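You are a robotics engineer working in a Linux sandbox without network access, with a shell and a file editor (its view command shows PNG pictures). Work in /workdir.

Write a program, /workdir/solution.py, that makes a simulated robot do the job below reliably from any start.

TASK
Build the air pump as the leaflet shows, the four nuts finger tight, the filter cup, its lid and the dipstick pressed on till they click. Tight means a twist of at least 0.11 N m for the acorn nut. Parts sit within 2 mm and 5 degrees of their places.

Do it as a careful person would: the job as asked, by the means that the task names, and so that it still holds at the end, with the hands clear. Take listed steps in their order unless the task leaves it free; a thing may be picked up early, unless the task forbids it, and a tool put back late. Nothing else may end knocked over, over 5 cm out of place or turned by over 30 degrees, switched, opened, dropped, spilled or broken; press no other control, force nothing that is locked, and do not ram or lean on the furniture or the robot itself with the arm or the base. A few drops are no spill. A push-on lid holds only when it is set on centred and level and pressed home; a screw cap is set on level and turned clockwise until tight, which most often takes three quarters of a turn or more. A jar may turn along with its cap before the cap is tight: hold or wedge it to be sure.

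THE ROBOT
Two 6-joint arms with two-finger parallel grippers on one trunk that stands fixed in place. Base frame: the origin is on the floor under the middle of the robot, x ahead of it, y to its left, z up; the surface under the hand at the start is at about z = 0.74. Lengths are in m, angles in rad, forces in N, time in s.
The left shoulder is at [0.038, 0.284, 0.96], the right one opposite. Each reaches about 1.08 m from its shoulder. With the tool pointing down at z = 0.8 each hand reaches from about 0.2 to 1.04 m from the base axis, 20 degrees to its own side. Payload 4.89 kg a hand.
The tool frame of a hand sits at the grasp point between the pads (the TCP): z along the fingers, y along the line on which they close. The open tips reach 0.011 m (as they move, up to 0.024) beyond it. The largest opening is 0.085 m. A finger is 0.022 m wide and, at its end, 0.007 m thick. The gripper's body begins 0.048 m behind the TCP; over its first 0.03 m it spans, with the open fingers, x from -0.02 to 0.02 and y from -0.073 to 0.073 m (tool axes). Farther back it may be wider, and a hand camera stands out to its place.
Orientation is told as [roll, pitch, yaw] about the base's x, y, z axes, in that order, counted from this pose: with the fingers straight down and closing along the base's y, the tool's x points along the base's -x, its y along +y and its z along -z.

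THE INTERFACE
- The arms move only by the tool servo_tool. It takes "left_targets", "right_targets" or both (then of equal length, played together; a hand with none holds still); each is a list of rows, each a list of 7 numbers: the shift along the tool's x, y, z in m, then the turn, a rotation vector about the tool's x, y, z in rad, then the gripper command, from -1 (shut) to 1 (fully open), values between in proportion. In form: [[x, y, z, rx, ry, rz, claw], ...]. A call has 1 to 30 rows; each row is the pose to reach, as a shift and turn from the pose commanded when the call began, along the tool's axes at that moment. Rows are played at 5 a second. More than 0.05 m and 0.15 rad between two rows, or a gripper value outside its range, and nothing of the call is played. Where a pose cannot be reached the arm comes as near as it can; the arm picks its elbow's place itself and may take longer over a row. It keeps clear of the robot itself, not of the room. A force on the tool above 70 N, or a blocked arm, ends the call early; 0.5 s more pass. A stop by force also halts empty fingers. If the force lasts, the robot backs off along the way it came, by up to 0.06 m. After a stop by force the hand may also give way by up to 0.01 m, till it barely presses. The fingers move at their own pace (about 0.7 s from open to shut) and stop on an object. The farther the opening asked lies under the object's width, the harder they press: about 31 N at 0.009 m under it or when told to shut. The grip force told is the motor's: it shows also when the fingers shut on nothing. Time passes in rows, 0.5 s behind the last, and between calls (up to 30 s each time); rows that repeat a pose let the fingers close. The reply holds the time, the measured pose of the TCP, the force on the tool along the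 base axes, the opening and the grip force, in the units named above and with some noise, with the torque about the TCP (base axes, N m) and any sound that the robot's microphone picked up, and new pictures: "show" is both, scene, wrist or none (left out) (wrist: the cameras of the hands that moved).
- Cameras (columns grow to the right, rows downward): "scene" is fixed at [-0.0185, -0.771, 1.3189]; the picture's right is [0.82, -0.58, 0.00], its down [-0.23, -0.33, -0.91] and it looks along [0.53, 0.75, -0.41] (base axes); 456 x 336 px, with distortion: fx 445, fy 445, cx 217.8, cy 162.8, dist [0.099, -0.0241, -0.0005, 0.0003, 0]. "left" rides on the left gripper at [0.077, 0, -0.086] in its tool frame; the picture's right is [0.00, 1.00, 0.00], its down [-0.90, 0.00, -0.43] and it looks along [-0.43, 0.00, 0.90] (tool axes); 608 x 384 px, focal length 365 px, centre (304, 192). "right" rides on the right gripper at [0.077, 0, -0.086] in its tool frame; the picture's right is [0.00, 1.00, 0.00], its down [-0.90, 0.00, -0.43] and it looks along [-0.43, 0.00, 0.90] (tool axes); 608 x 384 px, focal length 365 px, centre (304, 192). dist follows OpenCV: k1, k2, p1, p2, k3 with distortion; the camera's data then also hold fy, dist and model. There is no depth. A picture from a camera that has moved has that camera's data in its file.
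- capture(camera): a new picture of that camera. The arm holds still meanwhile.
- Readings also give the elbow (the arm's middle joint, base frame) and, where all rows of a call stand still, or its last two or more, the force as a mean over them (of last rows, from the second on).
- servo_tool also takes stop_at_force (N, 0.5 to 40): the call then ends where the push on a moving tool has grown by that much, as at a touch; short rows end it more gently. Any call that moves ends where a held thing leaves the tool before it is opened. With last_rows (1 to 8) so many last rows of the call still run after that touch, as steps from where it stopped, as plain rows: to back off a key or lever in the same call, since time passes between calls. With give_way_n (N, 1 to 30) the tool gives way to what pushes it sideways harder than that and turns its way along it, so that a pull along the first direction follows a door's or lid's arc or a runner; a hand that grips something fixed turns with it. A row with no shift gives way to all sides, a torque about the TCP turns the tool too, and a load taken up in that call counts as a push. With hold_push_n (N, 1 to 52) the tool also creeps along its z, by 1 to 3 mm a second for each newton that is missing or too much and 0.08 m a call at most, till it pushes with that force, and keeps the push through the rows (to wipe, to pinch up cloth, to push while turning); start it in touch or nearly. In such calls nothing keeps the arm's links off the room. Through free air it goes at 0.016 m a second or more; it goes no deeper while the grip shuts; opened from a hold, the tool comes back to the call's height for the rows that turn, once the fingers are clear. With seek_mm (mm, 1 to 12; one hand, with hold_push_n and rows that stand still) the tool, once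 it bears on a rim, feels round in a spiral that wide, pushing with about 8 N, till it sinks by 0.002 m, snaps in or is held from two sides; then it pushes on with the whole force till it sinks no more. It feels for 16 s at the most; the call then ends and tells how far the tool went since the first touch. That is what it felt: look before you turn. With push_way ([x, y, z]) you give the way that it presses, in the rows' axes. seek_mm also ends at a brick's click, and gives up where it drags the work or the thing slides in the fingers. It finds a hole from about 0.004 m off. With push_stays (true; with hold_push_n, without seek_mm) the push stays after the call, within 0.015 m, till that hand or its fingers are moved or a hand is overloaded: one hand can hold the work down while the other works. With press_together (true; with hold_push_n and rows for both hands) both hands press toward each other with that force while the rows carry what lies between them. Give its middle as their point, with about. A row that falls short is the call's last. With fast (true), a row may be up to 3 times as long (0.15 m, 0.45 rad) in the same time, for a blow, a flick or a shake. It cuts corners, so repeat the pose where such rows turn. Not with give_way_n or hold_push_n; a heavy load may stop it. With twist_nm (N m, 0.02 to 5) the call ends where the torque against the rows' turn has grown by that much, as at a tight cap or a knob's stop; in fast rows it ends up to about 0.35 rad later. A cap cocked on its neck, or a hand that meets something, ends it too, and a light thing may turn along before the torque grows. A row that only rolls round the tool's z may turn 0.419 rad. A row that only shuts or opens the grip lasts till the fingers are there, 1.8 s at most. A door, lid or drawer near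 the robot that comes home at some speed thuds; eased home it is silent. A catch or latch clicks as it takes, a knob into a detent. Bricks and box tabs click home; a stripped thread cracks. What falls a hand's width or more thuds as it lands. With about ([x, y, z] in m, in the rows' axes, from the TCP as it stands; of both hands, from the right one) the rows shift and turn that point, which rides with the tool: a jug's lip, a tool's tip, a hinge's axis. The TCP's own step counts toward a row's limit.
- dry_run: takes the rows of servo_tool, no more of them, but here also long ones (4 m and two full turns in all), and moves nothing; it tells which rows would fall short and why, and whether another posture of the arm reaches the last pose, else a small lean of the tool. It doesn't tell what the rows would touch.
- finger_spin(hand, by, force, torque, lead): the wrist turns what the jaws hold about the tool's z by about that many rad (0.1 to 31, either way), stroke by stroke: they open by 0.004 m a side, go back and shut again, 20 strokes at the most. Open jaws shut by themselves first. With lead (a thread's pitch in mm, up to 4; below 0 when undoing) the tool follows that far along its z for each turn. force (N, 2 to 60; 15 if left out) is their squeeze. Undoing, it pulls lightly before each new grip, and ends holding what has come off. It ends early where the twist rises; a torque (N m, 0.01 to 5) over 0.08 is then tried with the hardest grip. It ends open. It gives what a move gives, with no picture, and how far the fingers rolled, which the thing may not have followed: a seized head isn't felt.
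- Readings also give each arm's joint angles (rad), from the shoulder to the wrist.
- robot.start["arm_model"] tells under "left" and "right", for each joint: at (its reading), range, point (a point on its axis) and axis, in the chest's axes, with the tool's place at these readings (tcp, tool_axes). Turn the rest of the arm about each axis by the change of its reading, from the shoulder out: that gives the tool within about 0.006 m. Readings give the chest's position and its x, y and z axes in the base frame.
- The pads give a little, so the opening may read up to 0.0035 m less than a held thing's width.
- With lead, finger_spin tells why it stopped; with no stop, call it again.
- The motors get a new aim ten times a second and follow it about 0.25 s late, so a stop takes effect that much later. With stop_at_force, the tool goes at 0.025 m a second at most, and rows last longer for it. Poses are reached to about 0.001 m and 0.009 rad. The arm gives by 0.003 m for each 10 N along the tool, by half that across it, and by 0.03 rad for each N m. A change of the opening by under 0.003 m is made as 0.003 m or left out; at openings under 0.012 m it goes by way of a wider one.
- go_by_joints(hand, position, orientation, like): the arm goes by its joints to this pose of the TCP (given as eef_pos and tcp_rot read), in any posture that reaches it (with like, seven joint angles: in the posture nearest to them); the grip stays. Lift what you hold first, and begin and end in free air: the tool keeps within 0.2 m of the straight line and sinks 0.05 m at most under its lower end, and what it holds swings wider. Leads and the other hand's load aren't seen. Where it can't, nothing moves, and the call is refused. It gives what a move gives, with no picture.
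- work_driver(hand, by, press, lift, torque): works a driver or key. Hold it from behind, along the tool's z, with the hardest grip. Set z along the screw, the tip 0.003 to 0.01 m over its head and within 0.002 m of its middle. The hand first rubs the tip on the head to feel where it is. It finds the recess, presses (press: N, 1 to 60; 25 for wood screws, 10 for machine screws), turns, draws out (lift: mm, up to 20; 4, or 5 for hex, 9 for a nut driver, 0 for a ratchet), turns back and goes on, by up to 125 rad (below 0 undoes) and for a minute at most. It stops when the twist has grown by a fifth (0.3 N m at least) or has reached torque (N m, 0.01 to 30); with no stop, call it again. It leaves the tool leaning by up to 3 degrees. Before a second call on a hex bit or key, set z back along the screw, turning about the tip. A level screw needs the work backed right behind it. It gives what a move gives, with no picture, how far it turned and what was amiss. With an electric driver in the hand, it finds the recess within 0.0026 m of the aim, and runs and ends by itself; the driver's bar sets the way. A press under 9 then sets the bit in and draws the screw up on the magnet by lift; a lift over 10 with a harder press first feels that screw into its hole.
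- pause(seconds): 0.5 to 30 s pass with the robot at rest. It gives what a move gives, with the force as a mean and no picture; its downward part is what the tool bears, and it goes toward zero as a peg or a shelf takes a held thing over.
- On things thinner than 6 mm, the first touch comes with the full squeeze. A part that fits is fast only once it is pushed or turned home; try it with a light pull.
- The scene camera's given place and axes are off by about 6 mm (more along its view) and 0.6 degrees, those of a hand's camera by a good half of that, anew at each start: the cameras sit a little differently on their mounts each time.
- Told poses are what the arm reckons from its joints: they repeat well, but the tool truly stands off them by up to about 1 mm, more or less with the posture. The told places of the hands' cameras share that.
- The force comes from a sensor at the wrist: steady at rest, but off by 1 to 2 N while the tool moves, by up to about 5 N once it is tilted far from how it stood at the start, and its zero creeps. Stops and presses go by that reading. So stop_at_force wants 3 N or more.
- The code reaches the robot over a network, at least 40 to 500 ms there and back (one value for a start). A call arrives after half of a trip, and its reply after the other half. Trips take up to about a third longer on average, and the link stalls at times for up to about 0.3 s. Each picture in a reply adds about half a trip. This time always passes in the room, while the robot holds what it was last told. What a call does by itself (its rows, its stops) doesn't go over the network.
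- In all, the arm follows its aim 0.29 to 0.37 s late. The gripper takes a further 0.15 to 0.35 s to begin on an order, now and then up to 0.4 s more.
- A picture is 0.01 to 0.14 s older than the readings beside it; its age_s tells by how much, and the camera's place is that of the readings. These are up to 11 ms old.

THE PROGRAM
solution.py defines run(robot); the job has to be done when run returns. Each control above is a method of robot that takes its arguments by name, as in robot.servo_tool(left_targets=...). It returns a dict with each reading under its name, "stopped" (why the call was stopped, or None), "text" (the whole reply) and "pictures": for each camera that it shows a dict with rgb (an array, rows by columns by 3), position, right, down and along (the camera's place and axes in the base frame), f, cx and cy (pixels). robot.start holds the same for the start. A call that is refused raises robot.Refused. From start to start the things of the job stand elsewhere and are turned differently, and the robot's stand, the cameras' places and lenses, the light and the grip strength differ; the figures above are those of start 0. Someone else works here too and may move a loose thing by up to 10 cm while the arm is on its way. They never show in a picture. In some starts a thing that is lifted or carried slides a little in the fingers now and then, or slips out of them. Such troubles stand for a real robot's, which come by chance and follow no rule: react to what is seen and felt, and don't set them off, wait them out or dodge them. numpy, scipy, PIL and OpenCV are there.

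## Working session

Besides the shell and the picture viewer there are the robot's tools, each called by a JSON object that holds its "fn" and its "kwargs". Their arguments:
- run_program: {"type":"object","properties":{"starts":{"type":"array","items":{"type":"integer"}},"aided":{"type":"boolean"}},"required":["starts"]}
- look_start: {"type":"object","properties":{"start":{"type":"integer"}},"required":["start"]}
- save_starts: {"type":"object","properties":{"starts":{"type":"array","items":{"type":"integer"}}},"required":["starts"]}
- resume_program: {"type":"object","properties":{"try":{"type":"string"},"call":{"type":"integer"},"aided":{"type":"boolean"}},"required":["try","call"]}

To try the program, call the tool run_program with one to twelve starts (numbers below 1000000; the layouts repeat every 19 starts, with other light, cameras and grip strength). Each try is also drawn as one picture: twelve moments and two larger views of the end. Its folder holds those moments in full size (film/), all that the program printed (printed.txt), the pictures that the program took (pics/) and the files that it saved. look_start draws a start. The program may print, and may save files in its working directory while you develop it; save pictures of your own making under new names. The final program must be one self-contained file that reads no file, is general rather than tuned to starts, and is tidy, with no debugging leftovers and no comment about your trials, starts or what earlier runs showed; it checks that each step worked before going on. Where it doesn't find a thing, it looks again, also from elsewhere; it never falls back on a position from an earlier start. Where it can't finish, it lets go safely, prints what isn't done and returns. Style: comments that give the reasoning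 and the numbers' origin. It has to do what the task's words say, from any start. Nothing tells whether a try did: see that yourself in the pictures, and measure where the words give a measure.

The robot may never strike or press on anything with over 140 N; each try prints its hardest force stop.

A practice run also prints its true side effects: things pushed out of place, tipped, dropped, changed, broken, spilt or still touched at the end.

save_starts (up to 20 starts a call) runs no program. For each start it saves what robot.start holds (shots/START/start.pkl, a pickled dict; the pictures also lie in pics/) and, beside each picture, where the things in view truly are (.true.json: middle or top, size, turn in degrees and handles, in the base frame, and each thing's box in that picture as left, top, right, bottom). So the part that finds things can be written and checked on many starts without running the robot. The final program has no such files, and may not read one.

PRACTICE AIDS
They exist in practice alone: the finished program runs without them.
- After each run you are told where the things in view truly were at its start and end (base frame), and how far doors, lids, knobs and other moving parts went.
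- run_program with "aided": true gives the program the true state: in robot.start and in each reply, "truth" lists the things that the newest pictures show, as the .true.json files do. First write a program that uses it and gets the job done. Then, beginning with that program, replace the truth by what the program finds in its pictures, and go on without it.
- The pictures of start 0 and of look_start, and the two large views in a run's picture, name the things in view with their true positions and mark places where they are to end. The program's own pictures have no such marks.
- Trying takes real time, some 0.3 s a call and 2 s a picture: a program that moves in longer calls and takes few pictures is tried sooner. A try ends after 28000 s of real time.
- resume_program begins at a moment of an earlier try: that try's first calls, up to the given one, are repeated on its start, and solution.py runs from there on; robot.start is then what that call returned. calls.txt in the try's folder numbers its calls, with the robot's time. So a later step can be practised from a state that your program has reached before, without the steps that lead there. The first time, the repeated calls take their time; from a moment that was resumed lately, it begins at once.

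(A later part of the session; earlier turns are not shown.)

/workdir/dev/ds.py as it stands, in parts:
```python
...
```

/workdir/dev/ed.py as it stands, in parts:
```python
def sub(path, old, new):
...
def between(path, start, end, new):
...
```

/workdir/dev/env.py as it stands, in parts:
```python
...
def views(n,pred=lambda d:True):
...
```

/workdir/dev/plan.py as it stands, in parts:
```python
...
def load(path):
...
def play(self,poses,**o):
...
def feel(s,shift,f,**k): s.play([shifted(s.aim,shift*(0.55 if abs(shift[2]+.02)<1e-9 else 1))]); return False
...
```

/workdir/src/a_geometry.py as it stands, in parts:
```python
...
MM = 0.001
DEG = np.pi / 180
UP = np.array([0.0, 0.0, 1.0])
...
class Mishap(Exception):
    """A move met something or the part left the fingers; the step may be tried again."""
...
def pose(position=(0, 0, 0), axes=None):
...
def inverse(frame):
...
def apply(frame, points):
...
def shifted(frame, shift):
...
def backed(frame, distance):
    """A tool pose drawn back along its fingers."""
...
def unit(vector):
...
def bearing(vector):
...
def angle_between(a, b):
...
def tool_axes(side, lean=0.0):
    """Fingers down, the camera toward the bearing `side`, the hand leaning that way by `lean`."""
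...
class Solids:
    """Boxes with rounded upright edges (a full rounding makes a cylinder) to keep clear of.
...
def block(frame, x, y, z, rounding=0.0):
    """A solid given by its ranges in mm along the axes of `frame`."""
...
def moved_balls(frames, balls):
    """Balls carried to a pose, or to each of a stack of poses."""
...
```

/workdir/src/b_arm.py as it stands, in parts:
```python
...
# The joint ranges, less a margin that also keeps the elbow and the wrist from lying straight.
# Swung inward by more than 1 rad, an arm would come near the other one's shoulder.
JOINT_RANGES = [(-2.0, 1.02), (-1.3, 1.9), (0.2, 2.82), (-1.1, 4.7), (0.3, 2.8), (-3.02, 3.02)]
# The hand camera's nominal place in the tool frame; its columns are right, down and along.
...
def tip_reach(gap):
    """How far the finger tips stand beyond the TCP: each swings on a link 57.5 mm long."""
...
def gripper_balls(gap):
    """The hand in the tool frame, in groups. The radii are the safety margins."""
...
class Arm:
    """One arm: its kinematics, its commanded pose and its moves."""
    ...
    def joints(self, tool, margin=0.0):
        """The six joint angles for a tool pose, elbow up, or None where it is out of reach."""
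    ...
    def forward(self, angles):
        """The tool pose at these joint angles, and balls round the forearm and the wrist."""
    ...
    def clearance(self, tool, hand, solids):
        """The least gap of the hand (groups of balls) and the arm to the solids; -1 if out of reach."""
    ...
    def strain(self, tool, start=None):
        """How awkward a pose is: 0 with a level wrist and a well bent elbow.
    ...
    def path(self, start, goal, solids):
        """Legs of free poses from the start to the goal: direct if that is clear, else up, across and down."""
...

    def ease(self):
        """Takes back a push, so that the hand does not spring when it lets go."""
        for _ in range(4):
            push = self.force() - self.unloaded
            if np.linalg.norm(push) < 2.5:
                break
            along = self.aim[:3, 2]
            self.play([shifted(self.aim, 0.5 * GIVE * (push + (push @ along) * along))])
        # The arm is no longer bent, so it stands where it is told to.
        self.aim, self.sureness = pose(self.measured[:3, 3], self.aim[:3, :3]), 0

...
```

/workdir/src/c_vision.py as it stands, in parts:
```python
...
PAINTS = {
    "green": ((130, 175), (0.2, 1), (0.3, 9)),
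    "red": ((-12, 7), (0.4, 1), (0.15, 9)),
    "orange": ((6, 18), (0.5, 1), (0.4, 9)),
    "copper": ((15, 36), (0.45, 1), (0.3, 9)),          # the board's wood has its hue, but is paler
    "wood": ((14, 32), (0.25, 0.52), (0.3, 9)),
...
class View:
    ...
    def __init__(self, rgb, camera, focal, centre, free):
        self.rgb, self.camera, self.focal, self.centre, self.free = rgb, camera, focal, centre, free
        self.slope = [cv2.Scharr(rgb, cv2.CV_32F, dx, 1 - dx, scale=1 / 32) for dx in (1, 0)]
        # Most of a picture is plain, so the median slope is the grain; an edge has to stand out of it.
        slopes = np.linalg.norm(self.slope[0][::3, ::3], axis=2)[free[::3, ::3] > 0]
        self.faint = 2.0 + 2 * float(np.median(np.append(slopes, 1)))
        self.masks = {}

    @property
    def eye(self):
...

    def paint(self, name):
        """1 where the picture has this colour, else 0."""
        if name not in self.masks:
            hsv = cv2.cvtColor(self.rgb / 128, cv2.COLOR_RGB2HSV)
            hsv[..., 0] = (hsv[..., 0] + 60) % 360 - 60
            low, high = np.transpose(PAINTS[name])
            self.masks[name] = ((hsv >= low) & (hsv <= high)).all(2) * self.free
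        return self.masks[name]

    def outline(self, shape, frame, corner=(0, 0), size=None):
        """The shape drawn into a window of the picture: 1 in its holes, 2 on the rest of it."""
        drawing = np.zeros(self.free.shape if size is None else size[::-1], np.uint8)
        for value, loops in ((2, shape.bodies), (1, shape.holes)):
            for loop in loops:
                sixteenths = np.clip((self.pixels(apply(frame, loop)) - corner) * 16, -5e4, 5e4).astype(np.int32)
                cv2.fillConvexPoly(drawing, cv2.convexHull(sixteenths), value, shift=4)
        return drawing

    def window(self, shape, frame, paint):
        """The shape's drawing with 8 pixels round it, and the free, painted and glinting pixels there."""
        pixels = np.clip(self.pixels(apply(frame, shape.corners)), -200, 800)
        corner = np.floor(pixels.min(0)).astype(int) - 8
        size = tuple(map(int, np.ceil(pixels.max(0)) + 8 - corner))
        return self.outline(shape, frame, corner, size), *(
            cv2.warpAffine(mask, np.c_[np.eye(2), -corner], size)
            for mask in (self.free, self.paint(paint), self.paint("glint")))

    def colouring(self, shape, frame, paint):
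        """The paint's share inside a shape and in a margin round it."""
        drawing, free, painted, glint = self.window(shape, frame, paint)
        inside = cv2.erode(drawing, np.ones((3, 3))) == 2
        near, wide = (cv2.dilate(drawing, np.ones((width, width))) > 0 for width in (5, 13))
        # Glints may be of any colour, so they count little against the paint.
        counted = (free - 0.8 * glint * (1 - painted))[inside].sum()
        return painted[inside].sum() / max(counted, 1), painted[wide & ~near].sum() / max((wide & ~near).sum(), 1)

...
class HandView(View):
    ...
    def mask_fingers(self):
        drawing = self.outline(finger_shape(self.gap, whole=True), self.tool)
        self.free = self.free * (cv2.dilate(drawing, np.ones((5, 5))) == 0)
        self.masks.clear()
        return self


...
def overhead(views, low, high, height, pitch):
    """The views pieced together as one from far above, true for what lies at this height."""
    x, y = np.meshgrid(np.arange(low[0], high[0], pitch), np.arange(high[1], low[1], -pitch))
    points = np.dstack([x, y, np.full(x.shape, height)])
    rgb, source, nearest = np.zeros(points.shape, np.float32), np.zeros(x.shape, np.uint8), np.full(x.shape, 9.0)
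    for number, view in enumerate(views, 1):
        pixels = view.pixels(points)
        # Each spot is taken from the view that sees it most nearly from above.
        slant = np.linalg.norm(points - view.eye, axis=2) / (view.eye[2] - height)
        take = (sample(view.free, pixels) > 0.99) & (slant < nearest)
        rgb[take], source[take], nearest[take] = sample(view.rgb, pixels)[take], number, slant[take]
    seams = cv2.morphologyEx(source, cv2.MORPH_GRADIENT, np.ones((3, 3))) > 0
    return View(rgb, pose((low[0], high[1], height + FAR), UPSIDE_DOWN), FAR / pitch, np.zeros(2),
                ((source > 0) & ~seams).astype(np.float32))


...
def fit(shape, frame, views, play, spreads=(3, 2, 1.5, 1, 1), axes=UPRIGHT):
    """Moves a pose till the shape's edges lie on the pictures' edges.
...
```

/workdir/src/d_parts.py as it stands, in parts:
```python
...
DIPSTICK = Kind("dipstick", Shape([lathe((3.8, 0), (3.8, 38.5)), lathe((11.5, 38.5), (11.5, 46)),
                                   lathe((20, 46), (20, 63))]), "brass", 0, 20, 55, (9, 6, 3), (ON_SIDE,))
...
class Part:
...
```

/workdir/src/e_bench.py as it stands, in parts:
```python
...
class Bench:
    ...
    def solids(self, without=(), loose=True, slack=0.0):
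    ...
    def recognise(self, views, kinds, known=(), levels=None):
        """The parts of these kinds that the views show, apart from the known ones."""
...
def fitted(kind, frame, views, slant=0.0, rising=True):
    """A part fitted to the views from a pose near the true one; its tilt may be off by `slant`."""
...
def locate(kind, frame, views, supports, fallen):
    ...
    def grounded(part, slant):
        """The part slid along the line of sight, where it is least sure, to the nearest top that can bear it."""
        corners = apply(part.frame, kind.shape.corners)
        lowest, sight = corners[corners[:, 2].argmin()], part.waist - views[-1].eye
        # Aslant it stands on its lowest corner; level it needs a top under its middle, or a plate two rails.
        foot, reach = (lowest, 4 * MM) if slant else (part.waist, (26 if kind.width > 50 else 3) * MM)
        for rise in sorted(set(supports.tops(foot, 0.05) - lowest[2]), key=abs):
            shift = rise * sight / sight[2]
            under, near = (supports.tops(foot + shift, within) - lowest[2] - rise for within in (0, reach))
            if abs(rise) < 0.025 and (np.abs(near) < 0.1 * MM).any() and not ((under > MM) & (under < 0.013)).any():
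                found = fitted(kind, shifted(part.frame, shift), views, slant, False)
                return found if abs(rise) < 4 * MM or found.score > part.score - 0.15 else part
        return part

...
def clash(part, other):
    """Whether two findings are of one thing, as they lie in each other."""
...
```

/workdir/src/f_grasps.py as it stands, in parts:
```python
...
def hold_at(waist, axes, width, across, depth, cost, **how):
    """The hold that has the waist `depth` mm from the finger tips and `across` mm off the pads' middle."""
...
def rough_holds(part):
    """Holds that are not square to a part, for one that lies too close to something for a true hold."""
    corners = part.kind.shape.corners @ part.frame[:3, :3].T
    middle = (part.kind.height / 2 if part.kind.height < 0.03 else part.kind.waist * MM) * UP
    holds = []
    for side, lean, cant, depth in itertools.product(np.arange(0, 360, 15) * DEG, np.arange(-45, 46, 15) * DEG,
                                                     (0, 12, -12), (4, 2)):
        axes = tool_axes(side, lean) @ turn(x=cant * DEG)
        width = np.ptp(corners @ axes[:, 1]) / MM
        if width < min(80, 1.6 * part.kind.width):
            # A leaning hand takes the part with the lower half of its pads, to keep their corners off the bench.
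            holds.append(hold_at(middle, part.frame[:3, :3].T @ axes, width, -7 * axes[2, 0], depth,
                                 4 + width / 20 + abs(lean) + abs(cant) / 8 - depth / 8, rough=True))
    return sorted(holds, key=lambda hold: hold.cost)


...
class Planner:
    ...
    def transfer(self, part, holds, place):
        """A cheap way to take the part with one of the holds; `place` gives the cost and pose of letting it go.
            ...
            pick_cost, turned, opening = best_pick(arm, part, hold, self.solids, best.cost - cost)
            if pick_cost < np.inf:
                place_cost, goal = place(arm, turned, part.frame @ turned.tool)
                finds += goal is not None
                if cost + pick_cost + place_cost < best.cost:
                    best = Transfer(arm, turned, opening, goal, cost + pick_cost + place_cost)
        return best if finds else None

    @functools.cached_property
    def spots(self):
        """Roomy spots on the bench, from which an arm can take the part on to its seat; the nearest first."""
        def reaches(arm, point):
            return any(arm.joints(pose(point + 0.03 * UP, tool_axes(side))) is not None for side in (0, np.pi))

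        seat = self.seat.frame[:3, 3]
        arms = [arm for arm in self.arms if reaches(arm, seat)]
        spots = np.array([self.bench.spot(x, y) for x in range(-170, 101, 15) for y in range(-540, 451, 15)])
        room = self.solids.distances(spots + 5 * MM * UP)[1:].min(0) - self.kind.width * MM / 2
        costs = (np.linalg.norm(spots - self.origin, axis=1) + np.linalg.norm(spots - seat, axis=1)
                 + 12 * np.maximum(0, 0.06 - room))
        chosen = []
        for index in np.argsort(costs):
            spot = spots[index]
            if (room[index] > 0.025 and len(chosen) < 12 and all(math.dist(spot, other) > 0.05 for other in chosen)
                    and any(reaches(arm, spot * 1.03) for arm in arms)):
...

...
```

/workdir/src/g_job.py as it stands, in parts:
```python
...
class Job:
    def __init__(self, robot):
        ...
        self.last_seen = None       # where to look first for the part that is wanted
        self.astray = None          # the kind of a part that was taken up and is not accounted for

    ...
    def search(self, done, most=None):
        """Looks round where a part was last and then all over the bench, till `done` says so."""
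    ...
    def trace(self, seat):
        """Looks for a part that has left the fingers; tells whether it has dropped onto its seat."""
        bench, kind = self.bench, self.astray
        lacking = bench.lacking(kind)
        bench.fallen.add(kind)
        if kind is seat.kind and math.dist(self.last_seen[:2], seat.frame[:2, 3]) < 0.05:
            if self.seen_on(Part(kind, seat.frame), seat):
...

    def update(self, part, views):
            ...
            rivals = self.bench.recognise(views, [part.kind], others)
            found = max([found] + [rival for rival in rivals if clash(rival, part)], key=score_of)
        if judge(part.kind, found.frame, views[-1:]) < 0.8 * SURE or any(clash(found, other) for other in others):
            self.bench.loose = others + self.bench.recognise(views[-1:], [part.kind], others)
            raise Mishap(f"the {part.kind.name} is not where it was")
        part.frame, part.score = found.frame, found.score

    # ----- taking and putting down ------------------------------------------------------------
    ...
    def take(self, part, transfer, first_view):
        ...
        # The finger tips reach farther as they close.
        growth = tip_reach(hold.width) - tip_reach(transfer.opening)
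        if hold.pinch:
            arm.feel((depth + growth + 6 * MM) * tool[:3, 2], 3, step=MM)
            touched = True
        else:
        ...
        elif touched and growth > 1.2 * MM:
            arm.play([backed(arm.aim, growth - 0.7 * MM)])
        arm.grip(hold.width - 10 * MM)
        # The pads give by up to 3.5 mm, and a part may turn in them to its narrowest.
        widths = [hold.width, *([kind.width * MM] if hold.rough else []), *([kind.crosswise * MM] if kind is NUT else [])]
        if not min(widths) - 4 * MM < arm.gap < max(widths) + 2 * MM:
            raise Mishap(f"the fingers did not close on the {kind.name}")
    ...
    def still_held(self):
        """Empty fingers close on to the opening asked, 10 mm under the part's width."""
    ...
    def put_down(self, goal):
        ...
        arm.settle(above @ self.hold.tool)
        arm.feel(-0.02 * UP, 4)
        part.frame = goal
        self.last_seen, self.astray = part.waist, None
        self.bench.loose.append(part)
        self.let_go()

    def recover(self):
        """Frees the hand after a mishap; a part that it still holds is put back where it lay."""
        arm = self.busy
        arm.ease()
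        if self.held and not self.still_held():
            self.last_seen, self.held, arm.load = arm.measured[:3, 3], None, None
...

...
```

```bash
cd /workdir/dev; cat > t47.py <<'E'
from env import *
import collections,re,types
R=[]
for s in (170,171):
    o,st=pickle.load(open('/workdir/runs/028_start%d/dry.pkl'%s,'rb')); R+=o
robot=types.SimpleNamespace(start=st); A={n:Arm(robot,n) for n in('left','right')}; S=Solids([block(pose(),(-600,1900),(-1500,1500),(690,740))])
rows=[]
for name,goal,Q,r in R:
    arm=A[name]; ok=arm.clearance(goal,gripper_balls(.03),S)>0 and arm.strain(goal)<np.inf
    t=r['text']; bad='short' in t
    if ok and bad: rows.append((('body' in t),Q[-1][3],'%s %s side%4.0f lean%3.0f q%s %s'%(name[0],goal[:3,3].round(2),bearing(goal[:3,0])/DEG,angle_between(goal[:3,2],-UP)/DEG,Q[-1].round(2),re.sub(r'\(\d is.*?\)|.*fall short: |; (no clear|another).*|the arm would meet the robot.s','',t))))
for r in sorted(rows): print(r[2][:170])
good=np.array([Q[-1] for name,goal,Q,r in R if 'short' not in r['text'] and A[name].clearance(goal,gripper_balls(.03),S)>0]); print(len(good),good.min(0),good.max(0))
E
python3 t47.py
```

```text
r [0.33 0.12 0.95] side  12 lean 54 q[ 0.71  0.74  1.11  0.97  1.16 -2.82] row 19, 20 (row 19: joint 6 at its end ; short by 0.003 m and 0.646 rad
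l [0.2  0.51 0.95] side  31 lean 54 q[-0.92 -0.12  2.26  1.23  1.88  2.91] row 17, 18, 19, 20 (row 17: joint 6 at its end ; short by 0.005 m and 0.942 rad
r [0.33 0.04 0.95] side   4 lean 45 q[ 0.61  0.48  1.49  1.26  1.2  -2.74] row 20 (row 20: joint 6 at its end ; short by 0.003 m and 0.559 rad
l [ 0.38 -0.27  0.8 ] side -14 lean 36 q[ 0.85  1.12  0.71  1.29  1.23 -2.63] row 19, 20 (row 19: joint 6 at its end ; short by 0.005 m and 0.803 rad
l [0.6  0.03 0.8 ] side  -3 lean 36 q[ 0.35  0.92  1.09  1.4   1.39 -2.89] row 20 (row 20: joint 6 at its end ; short by 0.002 m and 0.367 rad
l [0.42 0.53 0.8 ] side   7 lean 45 q[-0.49  0.49  1.94  1.68  1.83  2.87] row 20 (row 20: joint 6 at its end ; short by 0.002 m and 0.436 rad
r [ 0.32 -0.05  0.76] side   8 lean 45 q[ 0.51  0.6   1.86  1.71  1.31 -2.87] row 20 (row 20: joint 6 at its end ; short by 0.003 m and 0.419 rad
r [0.47 0.22 0.95] side  15 lean  0 q[ 0.83  0.68  1.14  1.82  1.57 -2.58] row 19, 20 (row 19: joint 6 at its end ; short by 0.005 m and 0.768 rad
r [0.59 0.05 0.95] side  12 lean  0 q[ 0.53  0.55  1.36  1.91  1.57 -2.83] row 19, 20 (row 19: joint 6 at its end ; short by 0.002 m and 0.541 rad
l [ 0.28 -0.06  0.95] side -23 lean  0 q[ 0.89  0.16  1.91  2.07  1.57 -2.65] row 18, 19, 20 (row 18: joint 6 at its end ; short by 0.004 m and 0.855 rad
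l [0.37 0.01 0.95] side  -7 lean  0 q[ 0.66  0.14  1.93  2.07  1.57 -2.61] row 20 (row 20: joint 6 at its end ; short by 0.003 m and 0.611 rad
l [0.38 0.05 0.95] side  -9 lean  0 q[ 0.58  0.07  2.01  2.08  1.57 -2.72] row 20 (row 20: joint 6 at its end ; short by 0.003 m and 0.489 rad
r [0.6  0.29 0.95] side  17 lean 36 q[ 0.85  0.85  1.1   2.51  1.88 -2.68] row 19, 20 (row 19: joint 6 at its end ; short by 0.004 m and 0.646 rad
l [ 0.66 -0.18  0.95] side  -6 lean 36 q[ 0.73  0.77  1.26  2.55  1.93 -2.61] row 20 (row 20: joint 6 at its end ; short by 0.003 m and 0.593 rad
r [0.71 0.32 0.95] side  10 lean 54 q[ 0.84  1.16  0.7   2.68  2.09 -2.71] row 19 (row 19: joint 3 at its end ; short by 0.028 m and 5.288 rad
r [0.7  0.24 0.8 ] side   4 lean 45 q[ 0.78  1.14  1.04  2.83  2.05 -2.59] row 20 (row 20: joint 3 at its end ; short by 0.022 m and 4.206 rad
l [ 0.67 -0.34  0.76] side -12 lean 54 q[ 0.88  1.39  0.73  2.94  2.09 -2.71] row 19 (row 19: joint 3 at its end ; short by 0.032 m and 5.096 rad
l [ 0.58 -0.32  0.76] side -31 lean 54 q[ 0.88  1.19  1.22  3.32  1.84 -2.94] row 17, 18, 19, 20 (row 17: joint 6 at its end ; short by 0.005 m and 0.733 rad
r [0.59 0.16 0.76] side   1 lean 54 q[ 0.84  1.06  1.51  3.32  2.21 -2.57] row 20 (row 20: joint 6 at its end ; short by 0.003 m and 0.611 rad
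l [ 0.53 -0.31  0.76] side -32 lean 54 q[ 0.93  1.13  1.35  3.4   1.86 -2.92] row 17, 18, 19, 20 (row 17: joint 6 at its end ; short by 0.005 m and 0.75 rad
r [0.58 0.01 0.8 ] side   2 lean 45 q[ 0.64  0.77  1.96  3.42  1.98 -2.69] row 20 (row 20: joint 6 at its end ; short by 0.003 m and 0.489 rad
l [ 0.54 -0.01  0.76] side  -5 lean 45 q[ 0.67  0.83  2.02  3.55  1.96 -2.72] row 20 (row 20: joint 6 at its end ; short by 0.003 m and 0.454 rad
r [ 0.35 -0.05  0.76] side   9 lean 45 q[ 0.85  0.77  2.47  3.9   2.04 -2.61] row 19, 20 (row 19: joint 6 at its end ; short by 0.003 m and 0.646 rad
r [0.5  0.06 0.8 ] side  10 lean 63 q[ 0.83  0.95  1.98  3.93  2.14 -2.81] row 19, 20 (row 19: joint 6 at its end ; short by 0.003 m and 0.541 rad
l [0.24 0.44 0.95] side -83 lean 36 q[-1.43 -0.73  2.49  1.15  1.41  0.22] row 17, 18, 19, 20 (row 17:  body; short by 0.005 m and 0.035 rad
l [0.32 0.4  0.95] side -64 lean 54 q[-1.31 -0.6   2.55  1.15  1.01  0.47] row 18, 19, 20 (row 18:  body; short by 0.005 m and 0.087 rad
r [ 0.28 -0.35  0.95] side -73 lean 36 q[-0.76 -0.56  2.44  1.32  1.28 -2.72] row 20 (row 20:  body; short by 0.01 m and 0.105 rad
l [0.34 0.36 0.95] side 113 lean 45 q[-1.04 -0.68  2.56  1.33  0.97 -2.38] row 20 (row 20:  body; short by 0.005 m and 0.052 rad
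r [ 0.22 -0.39  0.8 ] side 113 lean 45 q[-1.07 -0.1   2.72  1.85  1.5   0.07] row 19, 20 (row 19:  body; short by 0.011 m and 0.035 rad
l [ 0.71 -0.07  0.76] side  37 lean 63 q[ 0.74  1.2   1.14  2.7   2.64 -1.97] row 19, 20 (row 19:  body; short by 0.012 m and 0.052 rad
l [0.34 0.28 0.95] side-134 lean 63 q[ 0.71 -0.02  2.62  2.7   2.67  1.45] row 19, 20 (row 19:  body; short by 0.012 m and 0.07 rad
l [ 0.77 -0.04  0.76] side  36 lean 63 q[ 0.66  1.26  1.04  2.79  2.6  -2.12] row 19, 20 (row 19:  body; short by 0.003 m and 0.017 rad
l [0.77 0.25 0.76] side  56 lean 63 q[ 0.34  1.07  1.5   3.03  2.61 -2.08] row 20 (row 20:  body; short by 0.02 m and 0.122 rad
r [ 0.46 -0.47  0.8 ] side 100 lean 63 q[0.08 0.7  2.43 3.31 2.66 1.37] row 19, 20 (row 19:  body; short by 0.01 m and 0.052 rad
r [0.2  0.16 0.76] side 105 lean 54 q[0.8  0.85 2.25 3.72 0.81 2.37] row 20 (row 20:  body; short by 0.03 m and 0.07 rad
r [ 0.44 -0.05  0.8 ] side-164 lean 63 q[0.68 0.94 2.36 4.37 1.93 0.19] row 20 (row 20:  body; short by 0.019 m and 0.052 rad
l [0.41 0.12 0.8 ] side 173 lean 63 q[0.64 1.   2.5  4.54 2.03 0.26] row 18, 19, 20 (row 18:  body; short by 0.004 m and 0.017 rad
646 [-1.54 -0.69  0.21  0.47  0.47 -3.02] [1.01 1.54 2.8  4.49 2.66 3.02]
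```

```bash
cd /workdir/dev; cat >> t47.py <<'E'
print()
for p,sd,ln in (((.392,-.095,.764),0,54),((.363,-.095,.785),0,54),((.37,-.095,.785),0,54),((.423,-.196,.764),0,54),((.39,-.196,.797),0,54),((.486,-.198,.764),0,54)):
    print(p,A['right'].joints(pose(p,tool_axes((sd+180)*DEG,-ln*DEG))),A['right'].joints(pose(p,tool_axes((sd)*DEG,-ln*DEG))))
G=np.array([q for name,goal,Q,r in R if 'short' not in r['text'] for q in Q[-3:]])
for f in (G[:,3]>4.15,G[:,4]>2.5,G[:,1]<-.45): print(G[f][np.argsort(-G[f][:,3])][:12].round(2))
E
python3 t47.py | tail -n +39; grep -B3 "fell short" ../runs/027_start153/log.txt | grep -v "^--" | cut -c1-150;  grep -B8 "fell short" ../runs/027_start153/log.txt | grep choose | cut -c1-150
```

```text
(0.392, -0.095, 0.764) [0.33 0.73 1.68 1.5  1.3  0.2 ] [ 0.78  0.91  2.44  4.13  2.18 -2.61]
(0.363, -0.095, 0.785) [0.35 0.65 1.76 1.5  1.29 0.21] [ 0.85  0.84  2.5   4.07  2.22 -2.55]
(0.37, -0.095, 0.785) [0.35 0.66 1.74 1.49 1.29 0.21] [ 0.83  0.84  2.49  4.07  2.21 -2.57]
(0.423, -0.196, 0.764) [0.16 0.7  1.74 1.5  1.44 0.09] [ 0.43  1.04  2.59  4.53  1.91 -2.88]
(0.39, -0.196, 0.797) [0.17 0.59 1.83 1.48 1.44 0.1 ] [ 0.49  0.95  2.68  4.51  1.96 -2.84]
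(0.486, -0.198, 0.764) [0.14 0.8  1.54 1.39 1.46 0.08] [ 0.33  0.97  2.48  4.37  1.84 -2.94]
[[-0.07  1.01  2.55  4.49  1.8  -2.97]
 [ 0.51  0.89  2.64  4.41  1.18  2.83]
 [-0.06  0.96  2.51  4.35  1.79 -2.81]
 [ 0.49  0.84  2.6   4.28  1.2   2.7 ]
 [ 0.45  0.94  2.47  4.27  1.12  2.78]
 [-0.57  0.95  2.54  4.24  0.94  2.58]
 [-0.49  1.07  2.56  4.24  0.59  2.27]
 [ 0.24  0.92  2.28  4.23  1.05  2.85]
 [-0.04  0.91  2.47  4.21  1.78 -2.65]]
[[ 0.01  0.98  1.97  3.62  2.52 -2.34]
 [ 0.69  0.9   1.98  3.58  2.5  -2.39]
 [ 0.92  0.3   2.47  3.39  2.55  0.86]
 [ 0.89  0.28  2.43  3.3   2.5   0.83]
 [ 0.51  0.65  2.5   3.17  2.51  1.55]
 [ 0.73  0.65  1.8   3.12  2.52  0.8 ]
 [ 0.71  0.65  2.36  3.    2.51  1.59]
 [ 0.02  0.7   2.44  2.94  2.66 -1.35]
 [ 0.03  0.66  2.4   2.88  2.61 -1.28]
 [ 0.49  0.72  2.11  2.84  2.51  1.56]
 [ 0.26  0.7   2.01  2.83  2.51 -1.72]
 [ 0.03  0.62  2.37  2.82  2.55 -1.2 ]]
[[-0.11 -0.57  2.71  2.55  2.06  0.83]
 [-0.09 -0.54  2.66  2.5   2.04  0.8 ]
 [-0.08 -0.52  2.61  2.46  2.02  0.77]
 [ 0.32 -0.67  2.72  2.13  2.35  1.45]
 [ 0.31 -0.64  2.67  2.11  2.31  1.39]
 [ 0.31 -0.61  2.62  2.09  2.27  1.33]
 [-0.8  -0.47  2.42  1.96  1.57 -1.66]
 [-0.56 -0.51  2.45  1.93  1.57  0.14]
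 [-0.52 -0.49  2.41  1.92  1.57  0.14]
 [-0.49 -0.47  2.37  1.91  1.57  0.14]
 [-1.06 -0.47  2.53  1.7   0.85  1.06]
 [-0.4  -0.47  2.44  1.56  2.06  2.31]]
 1178.5 settle left [ 0.2  0.  -0.3] 
 1180.4 feel False by 20.0 -> [-154.5  -68.6   34.3] F[ 0.  -0.3  1. ] 
 1182.2 grip ask 23.0 gap 23.2 force 0 
 1183.6   ! put_down Mishap the right hand fell short
 1454.2 settle left [-0.1 -0.2 -0.2] 
 1456.0 feel False by 20.0 -> [-141.7 -116.6   32.8] F[-0.2 -0.3  0.2] 
 1457.8 grip ask 23.0 gap 23.2 force 0 
 1459.2   ! put_down Mishap the right hand fell short
```

```bash
cd /workdir/dev; cat > t48.py <<'E'
from env import *
import collections,re,types
R=[]
for s in (170,171):
    o,st=pickle.load(open('/workdir/runs/028_start%d/dry.pkl'%s,'rb')); R+=o
robot=types.SimpleNamespace(start=st); A={n:Arm(robot,n) for n in('left','right')}
def seg(p,a,b):
    t=np.clip((p-a)@(b-a)/((b-a)@(b-a)),0,1); return np.linalg.norm(p-a-t[:,None]*(b-a),axis=1).min()
cam=np.array(list(itertools.product((.066,.098),(-.022,.022),(-.114,-.084))))
def feats(arm,q):
    tool,L=arm.forward(q); a,b=L[0,:3],L[7,:3]; sh=apply(arm.mirror,arm.shoulder)
    ax=apply(tool,[(0,0,z) for z in np.arange(-.2,-.05,.01)]); w=L[8:,:3]
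    return [seg(apply(tool,cam),a,b),seg(ax,a,b),seg(L[-4:,:3],a,b),np.hypot(*np.vstack([L[:,:3],ax,apply(tool,cam)])[:,:2].T).min(),seg(np.vstack([w,ax]),sh,a)]
good=[];bad=[]
for name,goal,Q,r in R:
    t=r['text']; m=re.search(r'\(row (\d+): the arm would meet',t)
    if m: bad.append((feats(A[name],Q[int(m[1])-1]),Q[int(m[1])-1],goal[:3,3])); good+=[feats(A[name],q) for q in Q[max(0,int(m[1])-3):int(m[1])-1]]
    elif 'short' not in t: good+=[feats(A[name],q) for q in Q[-3:]]
for p in ((.363,-.095,.785),(.39,-.196,.797)):
    q=A['right'].joints(pose(p,tool_axes(0,-54*DEG))); bad.append((feats(A['right'],q),q,np.array(p)))
G=np.array(good); print('cam-fore axis-fore wrist-fore radius wrist-upper'); print('good min',np.sort(G,0)[:3].round(3))
np.set_printoptions(precision=3)
for f,q,p in sorted(bad,key=lambda b:b[1][3]): print(np.array(f),q.round(2),p.round(2))
E
python3 t48.py
```

```text
cam-fore axis-fore wrist-fore radius wrist-upper
good min [[0.03 0.12 0.13 0.14 0.13]
 [0.03 0.12 0.13 0.15 0.14]
 [0.03 0.12 0.13 0.16 0.14]]
[0.232 0.187 0.134 0.221 0.245] [-1.16 -0.54  2.47  1.2   1.07  0.44] [0.32 0.4  0.95]
[0.193 0.177 0.134 0.193 0.215] [-1.18 -0.63  2.37  1.23  1.43  0.22] [0.24 0.44 0.95]
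[0.239 0.181 0.134 0.283 0.232] [-0.76 -0.56  2.44  1.32  1.28 -2.72] [ 0.28 -0.35  0.95]
[0.248 0.19  0.134 0.204 0.217] [-1.04 -0.68  2.56  1.33  0.97 -2.38] [0.34 0.36 0.95]
[0.042 0.12  0.134 0.273 0.146] [ 0.43 -0.62  2.75  1.73  2.63 -1.13] [ 0.21 -0.43  0.95]
[0.275 0.193 0.134 0.295 0.392] [0.95 0.68 1.24 1.78 0.84 1.29] [ 0.2  -0.35  0.95]
[0.247 0.18  0.134 0.298 0.301] [ 0.32  0.45  2.27  1.8   1.31 -2.95] [0.21 0.17 0.76]
[0.181 0.174 0.134 0.389 0.178] [-1.   -0.09  2.67  1.84  1.51  0.07] [ 0.22 -0.39  0.8 ]
[0.218 0.19  0.134 0.292 0.392] [ 0.95  0.63  1.3   1.87  0.98 -1.58] [0.22 0.33 0.95]
[0.085 0.117 0.134 0.349 0.392] [ 0.81  1.06  0.82  1.96  2.67 -1.67] [ 0.71 -0.14  0.95]
[0.246 0.191 0.134 0.409 0.132] [-0.8   0.04  2.8   2.1   0.92  0.58] [ 0.31 -0.28  0.8 ]
[0.148 0.121 0.134 0.313 0.392] [0.94 1.25 0.82 2.12 2.61 1.45] [ 0.61 -0.24  0.76]
[0.23  0.175 0.134 0.408 0.148] [-1.5  -0.04  2.76  2.13  1.49 -2.86] [0.21 0.49 0.76]
[0.239 0.178 0.134 0.445 0.156] [-1.58  0.05  2.73  2.18  1.39 -2.88] [0.24 0.53 0.76]
[0.078 0.152 0.135 0.197 0.255] [ 0.82  0.32  2.44  2.21  2.11 -0.66] [ 0.22 -0.24  0.76]
[0.087 0.117 0.135 0.437 0.335] [ 0.23  0.36  2.12  2.59  2.67 -1.7 ] [0.57 0.38 0.95]
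[0.094 0.122 0.135 0.233 0.382] [ 0.96  0.55  1.8   2.62  2.59 -1.79] [ 0.47 -0.07  0.95]
[0.252 0.172 0.135 0.149 0.318] [0.99 0.42 2.2  2.62 1.57 2.79] [0.2  0.05 0.76]
[0.099 0.123 0.135 0.389 0.392] [ 0.71  1.14  1.17  2.65  2.58 -1.86] [ 0.71 -0.07  0.76]
[0.145 0.121 0.135 0.229 0.211] [ 0.69 -0.03  2.58  2.65  2.61  1.39] [0.34 0.28 0.95]
[0.109 0.125 0.135 0.419 0.392] [ 0.64  1.2   1.07  2.73  2.55 -2.01] [ 0.77 -0.04  0.76]
[0.09  0.117 0.135 0.586 0.385] [-0.07  0.86  1.76  2.77  2.66 -1.74] [0.68 0.55 0.8 ]
[0.082 0.117 0.135 0.436 0.304] [ 0.15  0.68  2.25  2.98  2.67 -1.62] [0.52 0.43 0.8 ]
[0.114 0.121 0.135 0.506 0.392] [ 0.34  1.07  1.5   3.03  2.61 -2.08] [0.77 0.25 0.76]
[0.098 0.123 0.135 0.225 0.369] [ 0.91  0.87  1.92  3.12  2.58 -1.85] [0.46 0.01 0.76]
[0.141 0.121 0.135 0.418 0.268] [0.08 0.67 2.39 3.23 2.61 1.31] [ 0.46 -0.47  0.8 ]
[0.127 0.12  0.135 0.558 0.371] [0.05 0.94 1.9  3.25 2.62 1.11] [0.66 0.46 0.76]
[0.125 0.121 0.135 0.405 0.371] [0.47 0.95 1.91 3.29 2.62 1.07] [ 0.63 -0.22  0.76]
[0.231 0.194 0.135 0.327 0.126] [ 0.05  0.41  2.82  3.35  0.79 -1.4 ] [ 0.3 -0.1  0.8]
[0.216 0.192 0.135 0.403 0.133] [-0.57 -0.08  2.8   3.44  0.9  -0.62] [0.49 0.35 0.95]
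[0.107 0.12  0.135 0.156 0.329] [ 0.98  0.9   2.15  3.46  2.62 -2.04] [ 0.41 -0.04  0.76]
[0.062 0.117 0.135 0.193 0.127] [ 0.86  0.8   2.82  3.65  2.67 -1.61] [0.27 0.3  0.8 ]
[0.301 0.191 0.135 0.209 0.304] [0.8  0.85 2.25 3.72 0.81 2.37] [0.2  0.16 0.76]
[0.262 0.176 0.135 0.191 0.223] [0.84 0.66 2.54 3.8  1.38 2.87] [ 0.23 -0.04  0.76]
[0.233 0.191 0.135 0.388 0.127] [-0.28  0.2   2.81  3.81  0.71 -0.64] [0.45 0.2  0.95]
[0.12  0.131 0.135 0.158 0.287] [0.95 0.82 2.32 3.83 2.45 0.71] [ 0.36 -0.06  0.8 ]
[0.143 0.149 0.135 0.196 0.295] [ 0.83  0.87  2.29  3.95  2.06 -2.18] [0.31 0.05 0.76]
[0.165 0.16  0.135 0.146 0.225] [0.94 0.78 2.53 4.   1.73 0.18] [ 0.21 -0.01  0.76]
[0.129 0.129 0.135 0.211 0.207] [0.76 0.92 2.59 4.01 2.42 0.79] [0.3  0.25 0.8 ]
[0.133 0.142 0.135 0.183 0.234] [ 0.87  0.88  2.51  4.04  2.17 -2.27] [0.3  0.11 0.76]
[0.141 0.138 0.135 0.189 0.236] [ 0.85  0.84  2.5   4.07  2.22 -2.55] [ 0.36 -0.1   0.78]
[0.201 0.177 0.135 0.19  0.327] [ 0.89  0.97  2.11  4.07  1.13 -0.24] [ 0.22 -0.2   0.76]
[0.177 0.151 0.134 0.255 0.235] [ 0.57  0.94  2.5   4.23  1.75 -2.51] [ 0.34 -0.11  0.76]
[0.234 0.18  0.134 0.548 0.231] [-0.81  1.05  2.51  4.25  0.69 -0.7 ] [ 0.54 -0.48  0.76]
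[0.142 0.141 0.134 0.255 0.259] [0.6  0.89 2.42 4.25 1.99 0.25] [0.41 0.12 0.8 ]
[0.185 0.163 0.134 0.474 0.167] [-0.71  1.01  2.7   4.37  1.28 -0.28] [ 0.44 -0.52  0.76]
[0.145 0.139 0.134 0.237 0.269] [0.68 0.94 2.36 4.37 1.93 0.19] [ 0.44 -0.05  0.8 ]
[0.059 0.107 0.134 0.308 0.176] [ 0.21  1.06  2.68  4.37  2.48 -2.22] [0.36 0.42 0.8 ]
[0.175 0.142 0.134 0.434 0.156] [-0.51  0.99  2.74  4.5   1.71 -3.  ] [0.44 0.52 0.76]
[0.139 0.131 0.134 0.264 0.174] [ 0.49  0.95  2.68  4.51  1.96 -2.84] [ 0.39 -0.2   0.8 ]
```

```bash
cd /workdir/dev; cat > /tmp/e1.py <<'E'
import sys; sys.path.insert(0,'/workdir/dev')
from ed import *
# --- memory: one bit a paint
sub('c','''        self.faint = 2.0 + 2 * float(np.median(np.append(slopes, 1)))
        self.masks = {}
''','''        self.faint = 2.0 + 2 * float(np.median(np.append(slopes, 1)))
''')
between('c','    def paint(self, name):','    def outline(self','''    @functools.cached_property
    def paints(self):
        """For each pixel, one bit for each of the paints that it may be."""
        hsv = cv2.cvtColor(self.rgb / 128, cv2.COLOR_RGB2HSV)
        hsv[..., 0] = (hsv[..., 0] + 60) % 360 - 60
        return sum((cv2.inRange(hsv, *np.array(ranges, float).T) > 0).astype(np.uint16) << bit
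                   for bit, ranges in enumerate(PAINTS.values()))

    def paint(self, name, cut=lambda image: image):
        """1 where the picture, or a cut of it, has this colour; else 0."""
        return (cut(self.paints) >> list(PAINTS).index(name) & 1) * cut(self.free)

''')
between('c','        return self.outline(shape, frame, corner, size), *(','    def colouring','''        cut = functools.partial(cv2.warpAffine, M=np.c_[np.eye(2), -corner], dsize=size, flags=cv2.INTER_NEAREST)
        return self.outline(shape, frame, corner, size), cut(self.free), self.paint(paint, cut), self.paint("glint", cut)

''')
sub('c','''        self.masks.clear()
''','')
between('c','    x, y = np.meshgrid(np.arange(low[0], high[0], pitch)','    seams =','''    x, y = np.arange(low[0], high[0], pitch), np.arange(high[1], low[1], -pitch)[:, None]
    size = len(x), len(y)
    rgb, source, nearest = np.zeros((len(y), len(x), 3), np.float32), np.zeros(size[::-1], np.uint8), np.full(size[::-1], 9.0)
    for number, view in enumerate(views, 1):
        # Takes a pixel of the new view to its spot, seen from the camera, and on to the camera's pixel.
        spots = np.array([(pitch, 0, low[0]), (0, -pitch, high[1]), (0, 0, height)]) - np.outer(view.eye, (0, 0, 1))
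        lens = np.array([(view.focal, 0, view.centre[0]), (0, view.focal, view.centre[1]), (0, 0, 1)])
        warp = functools.partial(cv2.warpPerspective, M=lens @ view.camera[:3, :3].T @ spots, dsize=size,
                                 flags=cv2.INTER_LINEAR | cv2.WARP_INVERSE_MAP)
        # Each spot is taken from the view that sees it most nearly from above.
        slant = np.hypot(x - view.eye[0], y - view.eye[1]) / (view.eye[2] - height)
        ahead = (x - view.eye[0]) * view.camera[0, 2] + (y - view.eye[1]) * view.camera[1, 2] + spots[2, 2] * view.camera[2, 2] > 0
        take = (warp(view.free) > 0.99) & ahead & (slant < nearest)
        rgb[take], source[take], nearest[take] = warp(view.rgb)[take], number, slant[take]
''')
# --- grounding
sub('e','''        """The part slid along the line of sight, where it is least sure, to the nearest top that can bear it."""
        corners = apply(part.frame, kind.shape.corners)
        lowest, sight = corners[corners[:, 2].argmin()], part.waist - views[-1].eye
''','''        """The part slid along the steepest line of sight, where it is least sure, to the nearest top that can bear it."""
        corners = apply(part.frame, kind.shape.corners)
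        lowest = corners[corners[:, 2].argmin()]
        sight = min((unit(part.waist - view.eye) for view in views), key=lambda sight: sight[2])
''')
sub('e','''                found = fitted(kind, shifted(part.frame, shift), views, slant, False)
                return found if abs(rise) < 4 * MM or found.score > part.score - 0.15 else part
''','''                if abs(rise) < 4 * MM:
                    return Part(kind, shifted(part.frame, shift), part.score)
                found = fitted(kind, shifted(part.frame, shift), views, slant, False)
                return found if found.score > part.score - 0.15 else part
''')
sub('g','''            found = max([found] + [rival for rival in rivals if clash(rival, part)], key=score_of)
''','''            found = max([found] + [rival for rival in rivals if clash(rival, part)], key=score_of)
        else:
            # The arm is off by up to 1 mm, differently in each posture, so the latest view has the last word.
            found.frame = fit(part.kind.shape, found.frame, views[-1:], (MM, MM, 0, 0, 0, 0), (4, 3, 2, 1, 1),
                              views[-1].camera[:3, :3])
''')
sub('g','''            self.bench.loose = others + self.bench.recognise(views[-1:], [part.kind], others)
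''','''            self.bench.loose = others + self.bench.recognise(views[-1:], [part.kind], others)
            if len(self.bench.loose) == len(others):        # unlisted, it would be in the way unawares
                self.astray = part.kind
''')
sub('g','''        self.astray = None          # the kind of a part that was taken up and is not accounted for''','''        self.astray = None          # the kind of a part that has left its place and is not accounted for''')
sub('g','''        """Looks for a part that has left the fingers; tells whether it has dropped onto its seat."""
        bench, kind = self.bench, self.astray
        lacking = bench.lacking(kind)
        bench.fallen.add(kind)
''','''        """Looks for the part that has gone astray; tells whether it has dropped onto its seat."""
        bench, kind = self.bench, self.astray
        lacking = bench.lacking(kind)
        bench.fallen.add(kind)
''')
# --- take: down to the top for small lying parts
sub('g','''            arm.play([backed(arm.aim, growth - 0.7 * MM)])
''','''            arm.play([backed(arm.aim, growth - 0.7 * MM)])
        elif not touched and part.lying and hold.width < 18 * MM and skimming:
            # So low a part is taken by little more than the pads' corners, and every millimetre counts.
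            arm.feel(-2.5 * MM * UP, 3, step=MM)
''')
sub('g','''        growth = tip_reach(hold.width) - tip_reach(transfer.opening)
''','''        growth = tip_reach(hold.width) - tip_reach(transfer.opening)
        skimming = self.solids([part]).clearance(moved_balls(shifted(tool, -2.5 * MM * UP), gripper_balls(hold.width)[0])) < 0
''')
sub('g','''        arm.feel(-0.02 * UP, 4)
        part.frame = goal
''','''        arm.feel(-0.02 * UP, 4)
        if (arm.measured @ inverse(self.hold.tool))[2, 3] > goal[2, 3] + 7 * MM and goal is not part.frame:
            raise Mishap(f"the {part.kind.name} does not get down to the bench")
        part.frame = goal
''')
sub('g','''        arm = self.busy
        arm.ease()
        if self.held and not self.still_held():''','''        arm = self.busy
        arm.ease(8)         # the sensor alone may be off by 5 N
        if self.held and not self.still_held():''')
sub('b','    def ease(self):\n        """Takes back a push, so','    def ease(self, least=2.5):\n        """Takes back a push of at least so many newtons, so')
sub('b','if np.linalg.norm(push) < 2.5:','if np.linalg.norm(push) < least:')
sub('b','''# Swung inward by more than 1 rad, an arm would come near the other one's shoulder.
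JOINT_RANGES = [(-2.0, 1.02), (-1.3, 1.9), (0.2, 2.82), (-1.1, 4.7), (0.3, 2.8), (-3.02, 3.02)]''',
'''# Where they are narrower still, dry_run tells that the arm would meet itself or the trunk beyond them.
JOINT_RANGES = [(-2.0, 1.02), (-0.6, 1.9), (0.2, 2.76), (-1.1, 3.95), (0.3, 2.52), (-3.02, 3.02)]''')
# --- tight places
sub('f','''    for side, lean, cant, depth in itertools.product(np.arange(0, 360, 15) * DEG, np.arange(-45, 46, 15) * DEG,''',
'''    if part.kind is DIPSTICK:       # by the two faces of its knob, which stands 4 mm proud of the collar
        holds += [hold_at(np.array([10, 0, 54.5]) * MM, np.array([(0, 0, -1), (-way, 0, 0), (0, way, 0)]), 17, 0, 3.5, 4)
                  for way in (1, -1)]
    for side, lean, cant, depth in itertools.product(np.arange(0, 360, 10) * DEG, np.arange(-45, 46, 9) * DEG,''')
E
python3 /tmp/e1.py && export OMP_NUM_THREADS=1 && python3 t44.py | head -7 | cut -c1-150; timeout 560 python3 plan.py -v 018_start12 023_start104 | grep -v "bring\|  washer\|gasket\|valve" | cut -c1-170
```

```text
84.292
169.412 121
16 319.564
353.308 1.043623969
416.08 13.251335717
         4332320 function calls (4329158 primitive calls) in 11.841 seconds

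018_start12 [0.79 0.23]
  finned cylinder seat  left   cost 1.1 open 70 ov14 pick [-107.  -41.   50.] side  83 lean  0 place +0 side  90 lean  0 0.2s
  cylinder head   seat  left   cost 0.3 open 70 ov27 pick [-129.  420.   18.] side-144 lean  0 place +0 side  90 lean  0 0.0s
  acorn nut       bench left   cost 7.4 open 28 ov10 pick [-171.  -83.    7.] side 154 lean 36 place [-155.  -75.    0.] side -90 lean 54 0.4s
  acorn nut       seat  left   cost 0.1 open 26 ov17 pick [-155.  -75.    9.] side 180 lean  0 place +0 side-180 lean  0 0.0s
  acorn nut       bench left   cost 1.0 open 28 ov11 pick [-152.   93.    7.] side 171 lean  0 place [-140.   99.    7.] side  90 lean  0 1.5s
  acorn nut       bench left   cost 7.1 open 28 ov10 pick [-140.   90.    7.] side -90 lean 36 place [-140.   90.    0.] side -70 lean 54 0.6s
  acorn nut       seat  left   cost 0.1 open 26 ov17 pick [-140.   90.    9.] side-160 lean  0 place +0 side-180 lean  0 0.0s
  acorn nut       bench left  rough cost 6.5 open 34 ov12 pick [92. 72.  7.] side  70 lean  9 place [-140.    6.    7.] side 135 lean  9 3.7s
  acorn nut       bench left   cost 7.2 open 28 ov12 pick [-140.   15.    7.] side -90 lean 54 place [-140.   15.    0.] side-130 lean 36 0.3s
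  acorn nut       seat  left   cost 0.1 open 26 ov17 pick [-140.   15.    9.] side-160 lean  0 place +0 side-180 lean  0 0.0s
  acorn nut       bench right  cost 0.8 open 28 ov11 pick [  62. -429.    7.] side-112 lean  0 place [ -50. -216.    7.] side -90 lean  0 1.7s
  acorn nut       bench right  cost 7.3 open 28 ov10 pick [ -50. -225.    7.] side -90 lean 36 place [ -50. -210.    0.] side -30 lean 54 0.3s
  acorn nut       seat  left   cost 0.1 open 26 ov17 pick [ -50. -210.    9.] side 180 lean  0 place +0 side-180 lean  0 0.0s
  filter cup      seat  left   cost 0.7 open 55 ov17 pick [-128. -280.    6.] side 150 lean  0 place +0 side-180 lean  0 0.0s
  NONE filter element [ 96. -40.  17.]
  NONE filter element [ 96. -40.  17.]
  NONE dipstick [ 86. -15.  10.]
  FAILED there is no way to grip the filter element where it lies
  cpu 66 sim 588 transfers 25 rows/high [330 183]
023_start104 [ 0.44 -0.07]
  finned cylinder seat  right  cost 0.6 open 70 ov22 pick [-129.   30.   50.] side -68 lean  0 place +0 side -90 lean  0 0.1s
  cylinder head   seat  left   cost 0.9 open 70 ov29 pick [-88. 430.  18.] side 177 lean  9 place +0 side -90 lean  9 0.1s
  acorn nut       seat  right  cost 0.2 open 26 ov17 pick [ -20. -264.    9.] side 158 lean  0 place +0 side 180 lean  0 0.0s
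  acorn nut       bench right  cost 9.6 open 28 ov11 pick [-106. -338.    7.] side 167 lean 45 place [ -35. -285.    0.] side 110 lean 45 0.5s
  acorn nut       seat  right  cost 0.2 open 26 ov17 pick [ -35. -285.    9.] side 140 lean  0 place +0 side 180 lean  0 0.0s
  acorn nut       bench left  rough cost 7.7 open 34 ov10 pick [74. 60.  7.] side  30 lean 18 place [100.  81.   7.] side 137 lean 18 4.7s
  acorn nut       bench left   cost 7.6 open 28 ov10 pick [100.  90.   7.] side  90 lean 36 place [-140.   30.    0.] side-110 lean 54 0.6s
  acorn nut       seat  left   cost 0.3 open 26 ov17 pick [-140.   30.    9.] side 160 lean  0 place +0 side 180 lean  0 0.0s
  acorn nut       bench right  cost 1.3 open 28 ov11 pick [-148. -136.    7.] side-180 lean  0 place [-140. -129.    7.] side  90 lean  0 2.1s
  acorn nut       bench right  cost 7.7 open 28 ov10 pick [-140. -120.    7.] side  90 lean 36 place [-140. -120.    0.] side 130 lean 54 0.5s
  acorn nut       seat  right  cost 0.2 open 26 ov17 pick [-140. -120.    9.] side-140 lean  0 place +0 side-120 lean  0 0.0s
  filter cup      seat  right  cost 2.0 open 55 ov18 pick [ 81. -66.   6.] side -60 lean  9 place +0 side -75 lean  9 0.6s
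  filter element  seat  right  cost 0.4 open 42 ov12 pick [  -3. -376.   17.] side 180 lean  0 place +0 side-105 lean  0 0.2s
  filter lid      seat  right  cost 0.2 open 57 ov18 pick [ -14. -168.   18.] side 180 lean  0 place +0 side-105 lean  0 0.1s
  dipstick        bench right  cost 2.8 open 32 ov13 pick [  54. -392.   12.] side  22 lean 16 place [ -88. -112.   24.] side 135 lean 16 1.9s
  dipstick        seat  right  cost 7.6 open 32 ov16 pick [ -50. -150.   12.] side 144 lean 59 place +0 side-165 lean 45 0.1s
  cpu 69 sim 629 transfers 26 rows/high [423 224]
```

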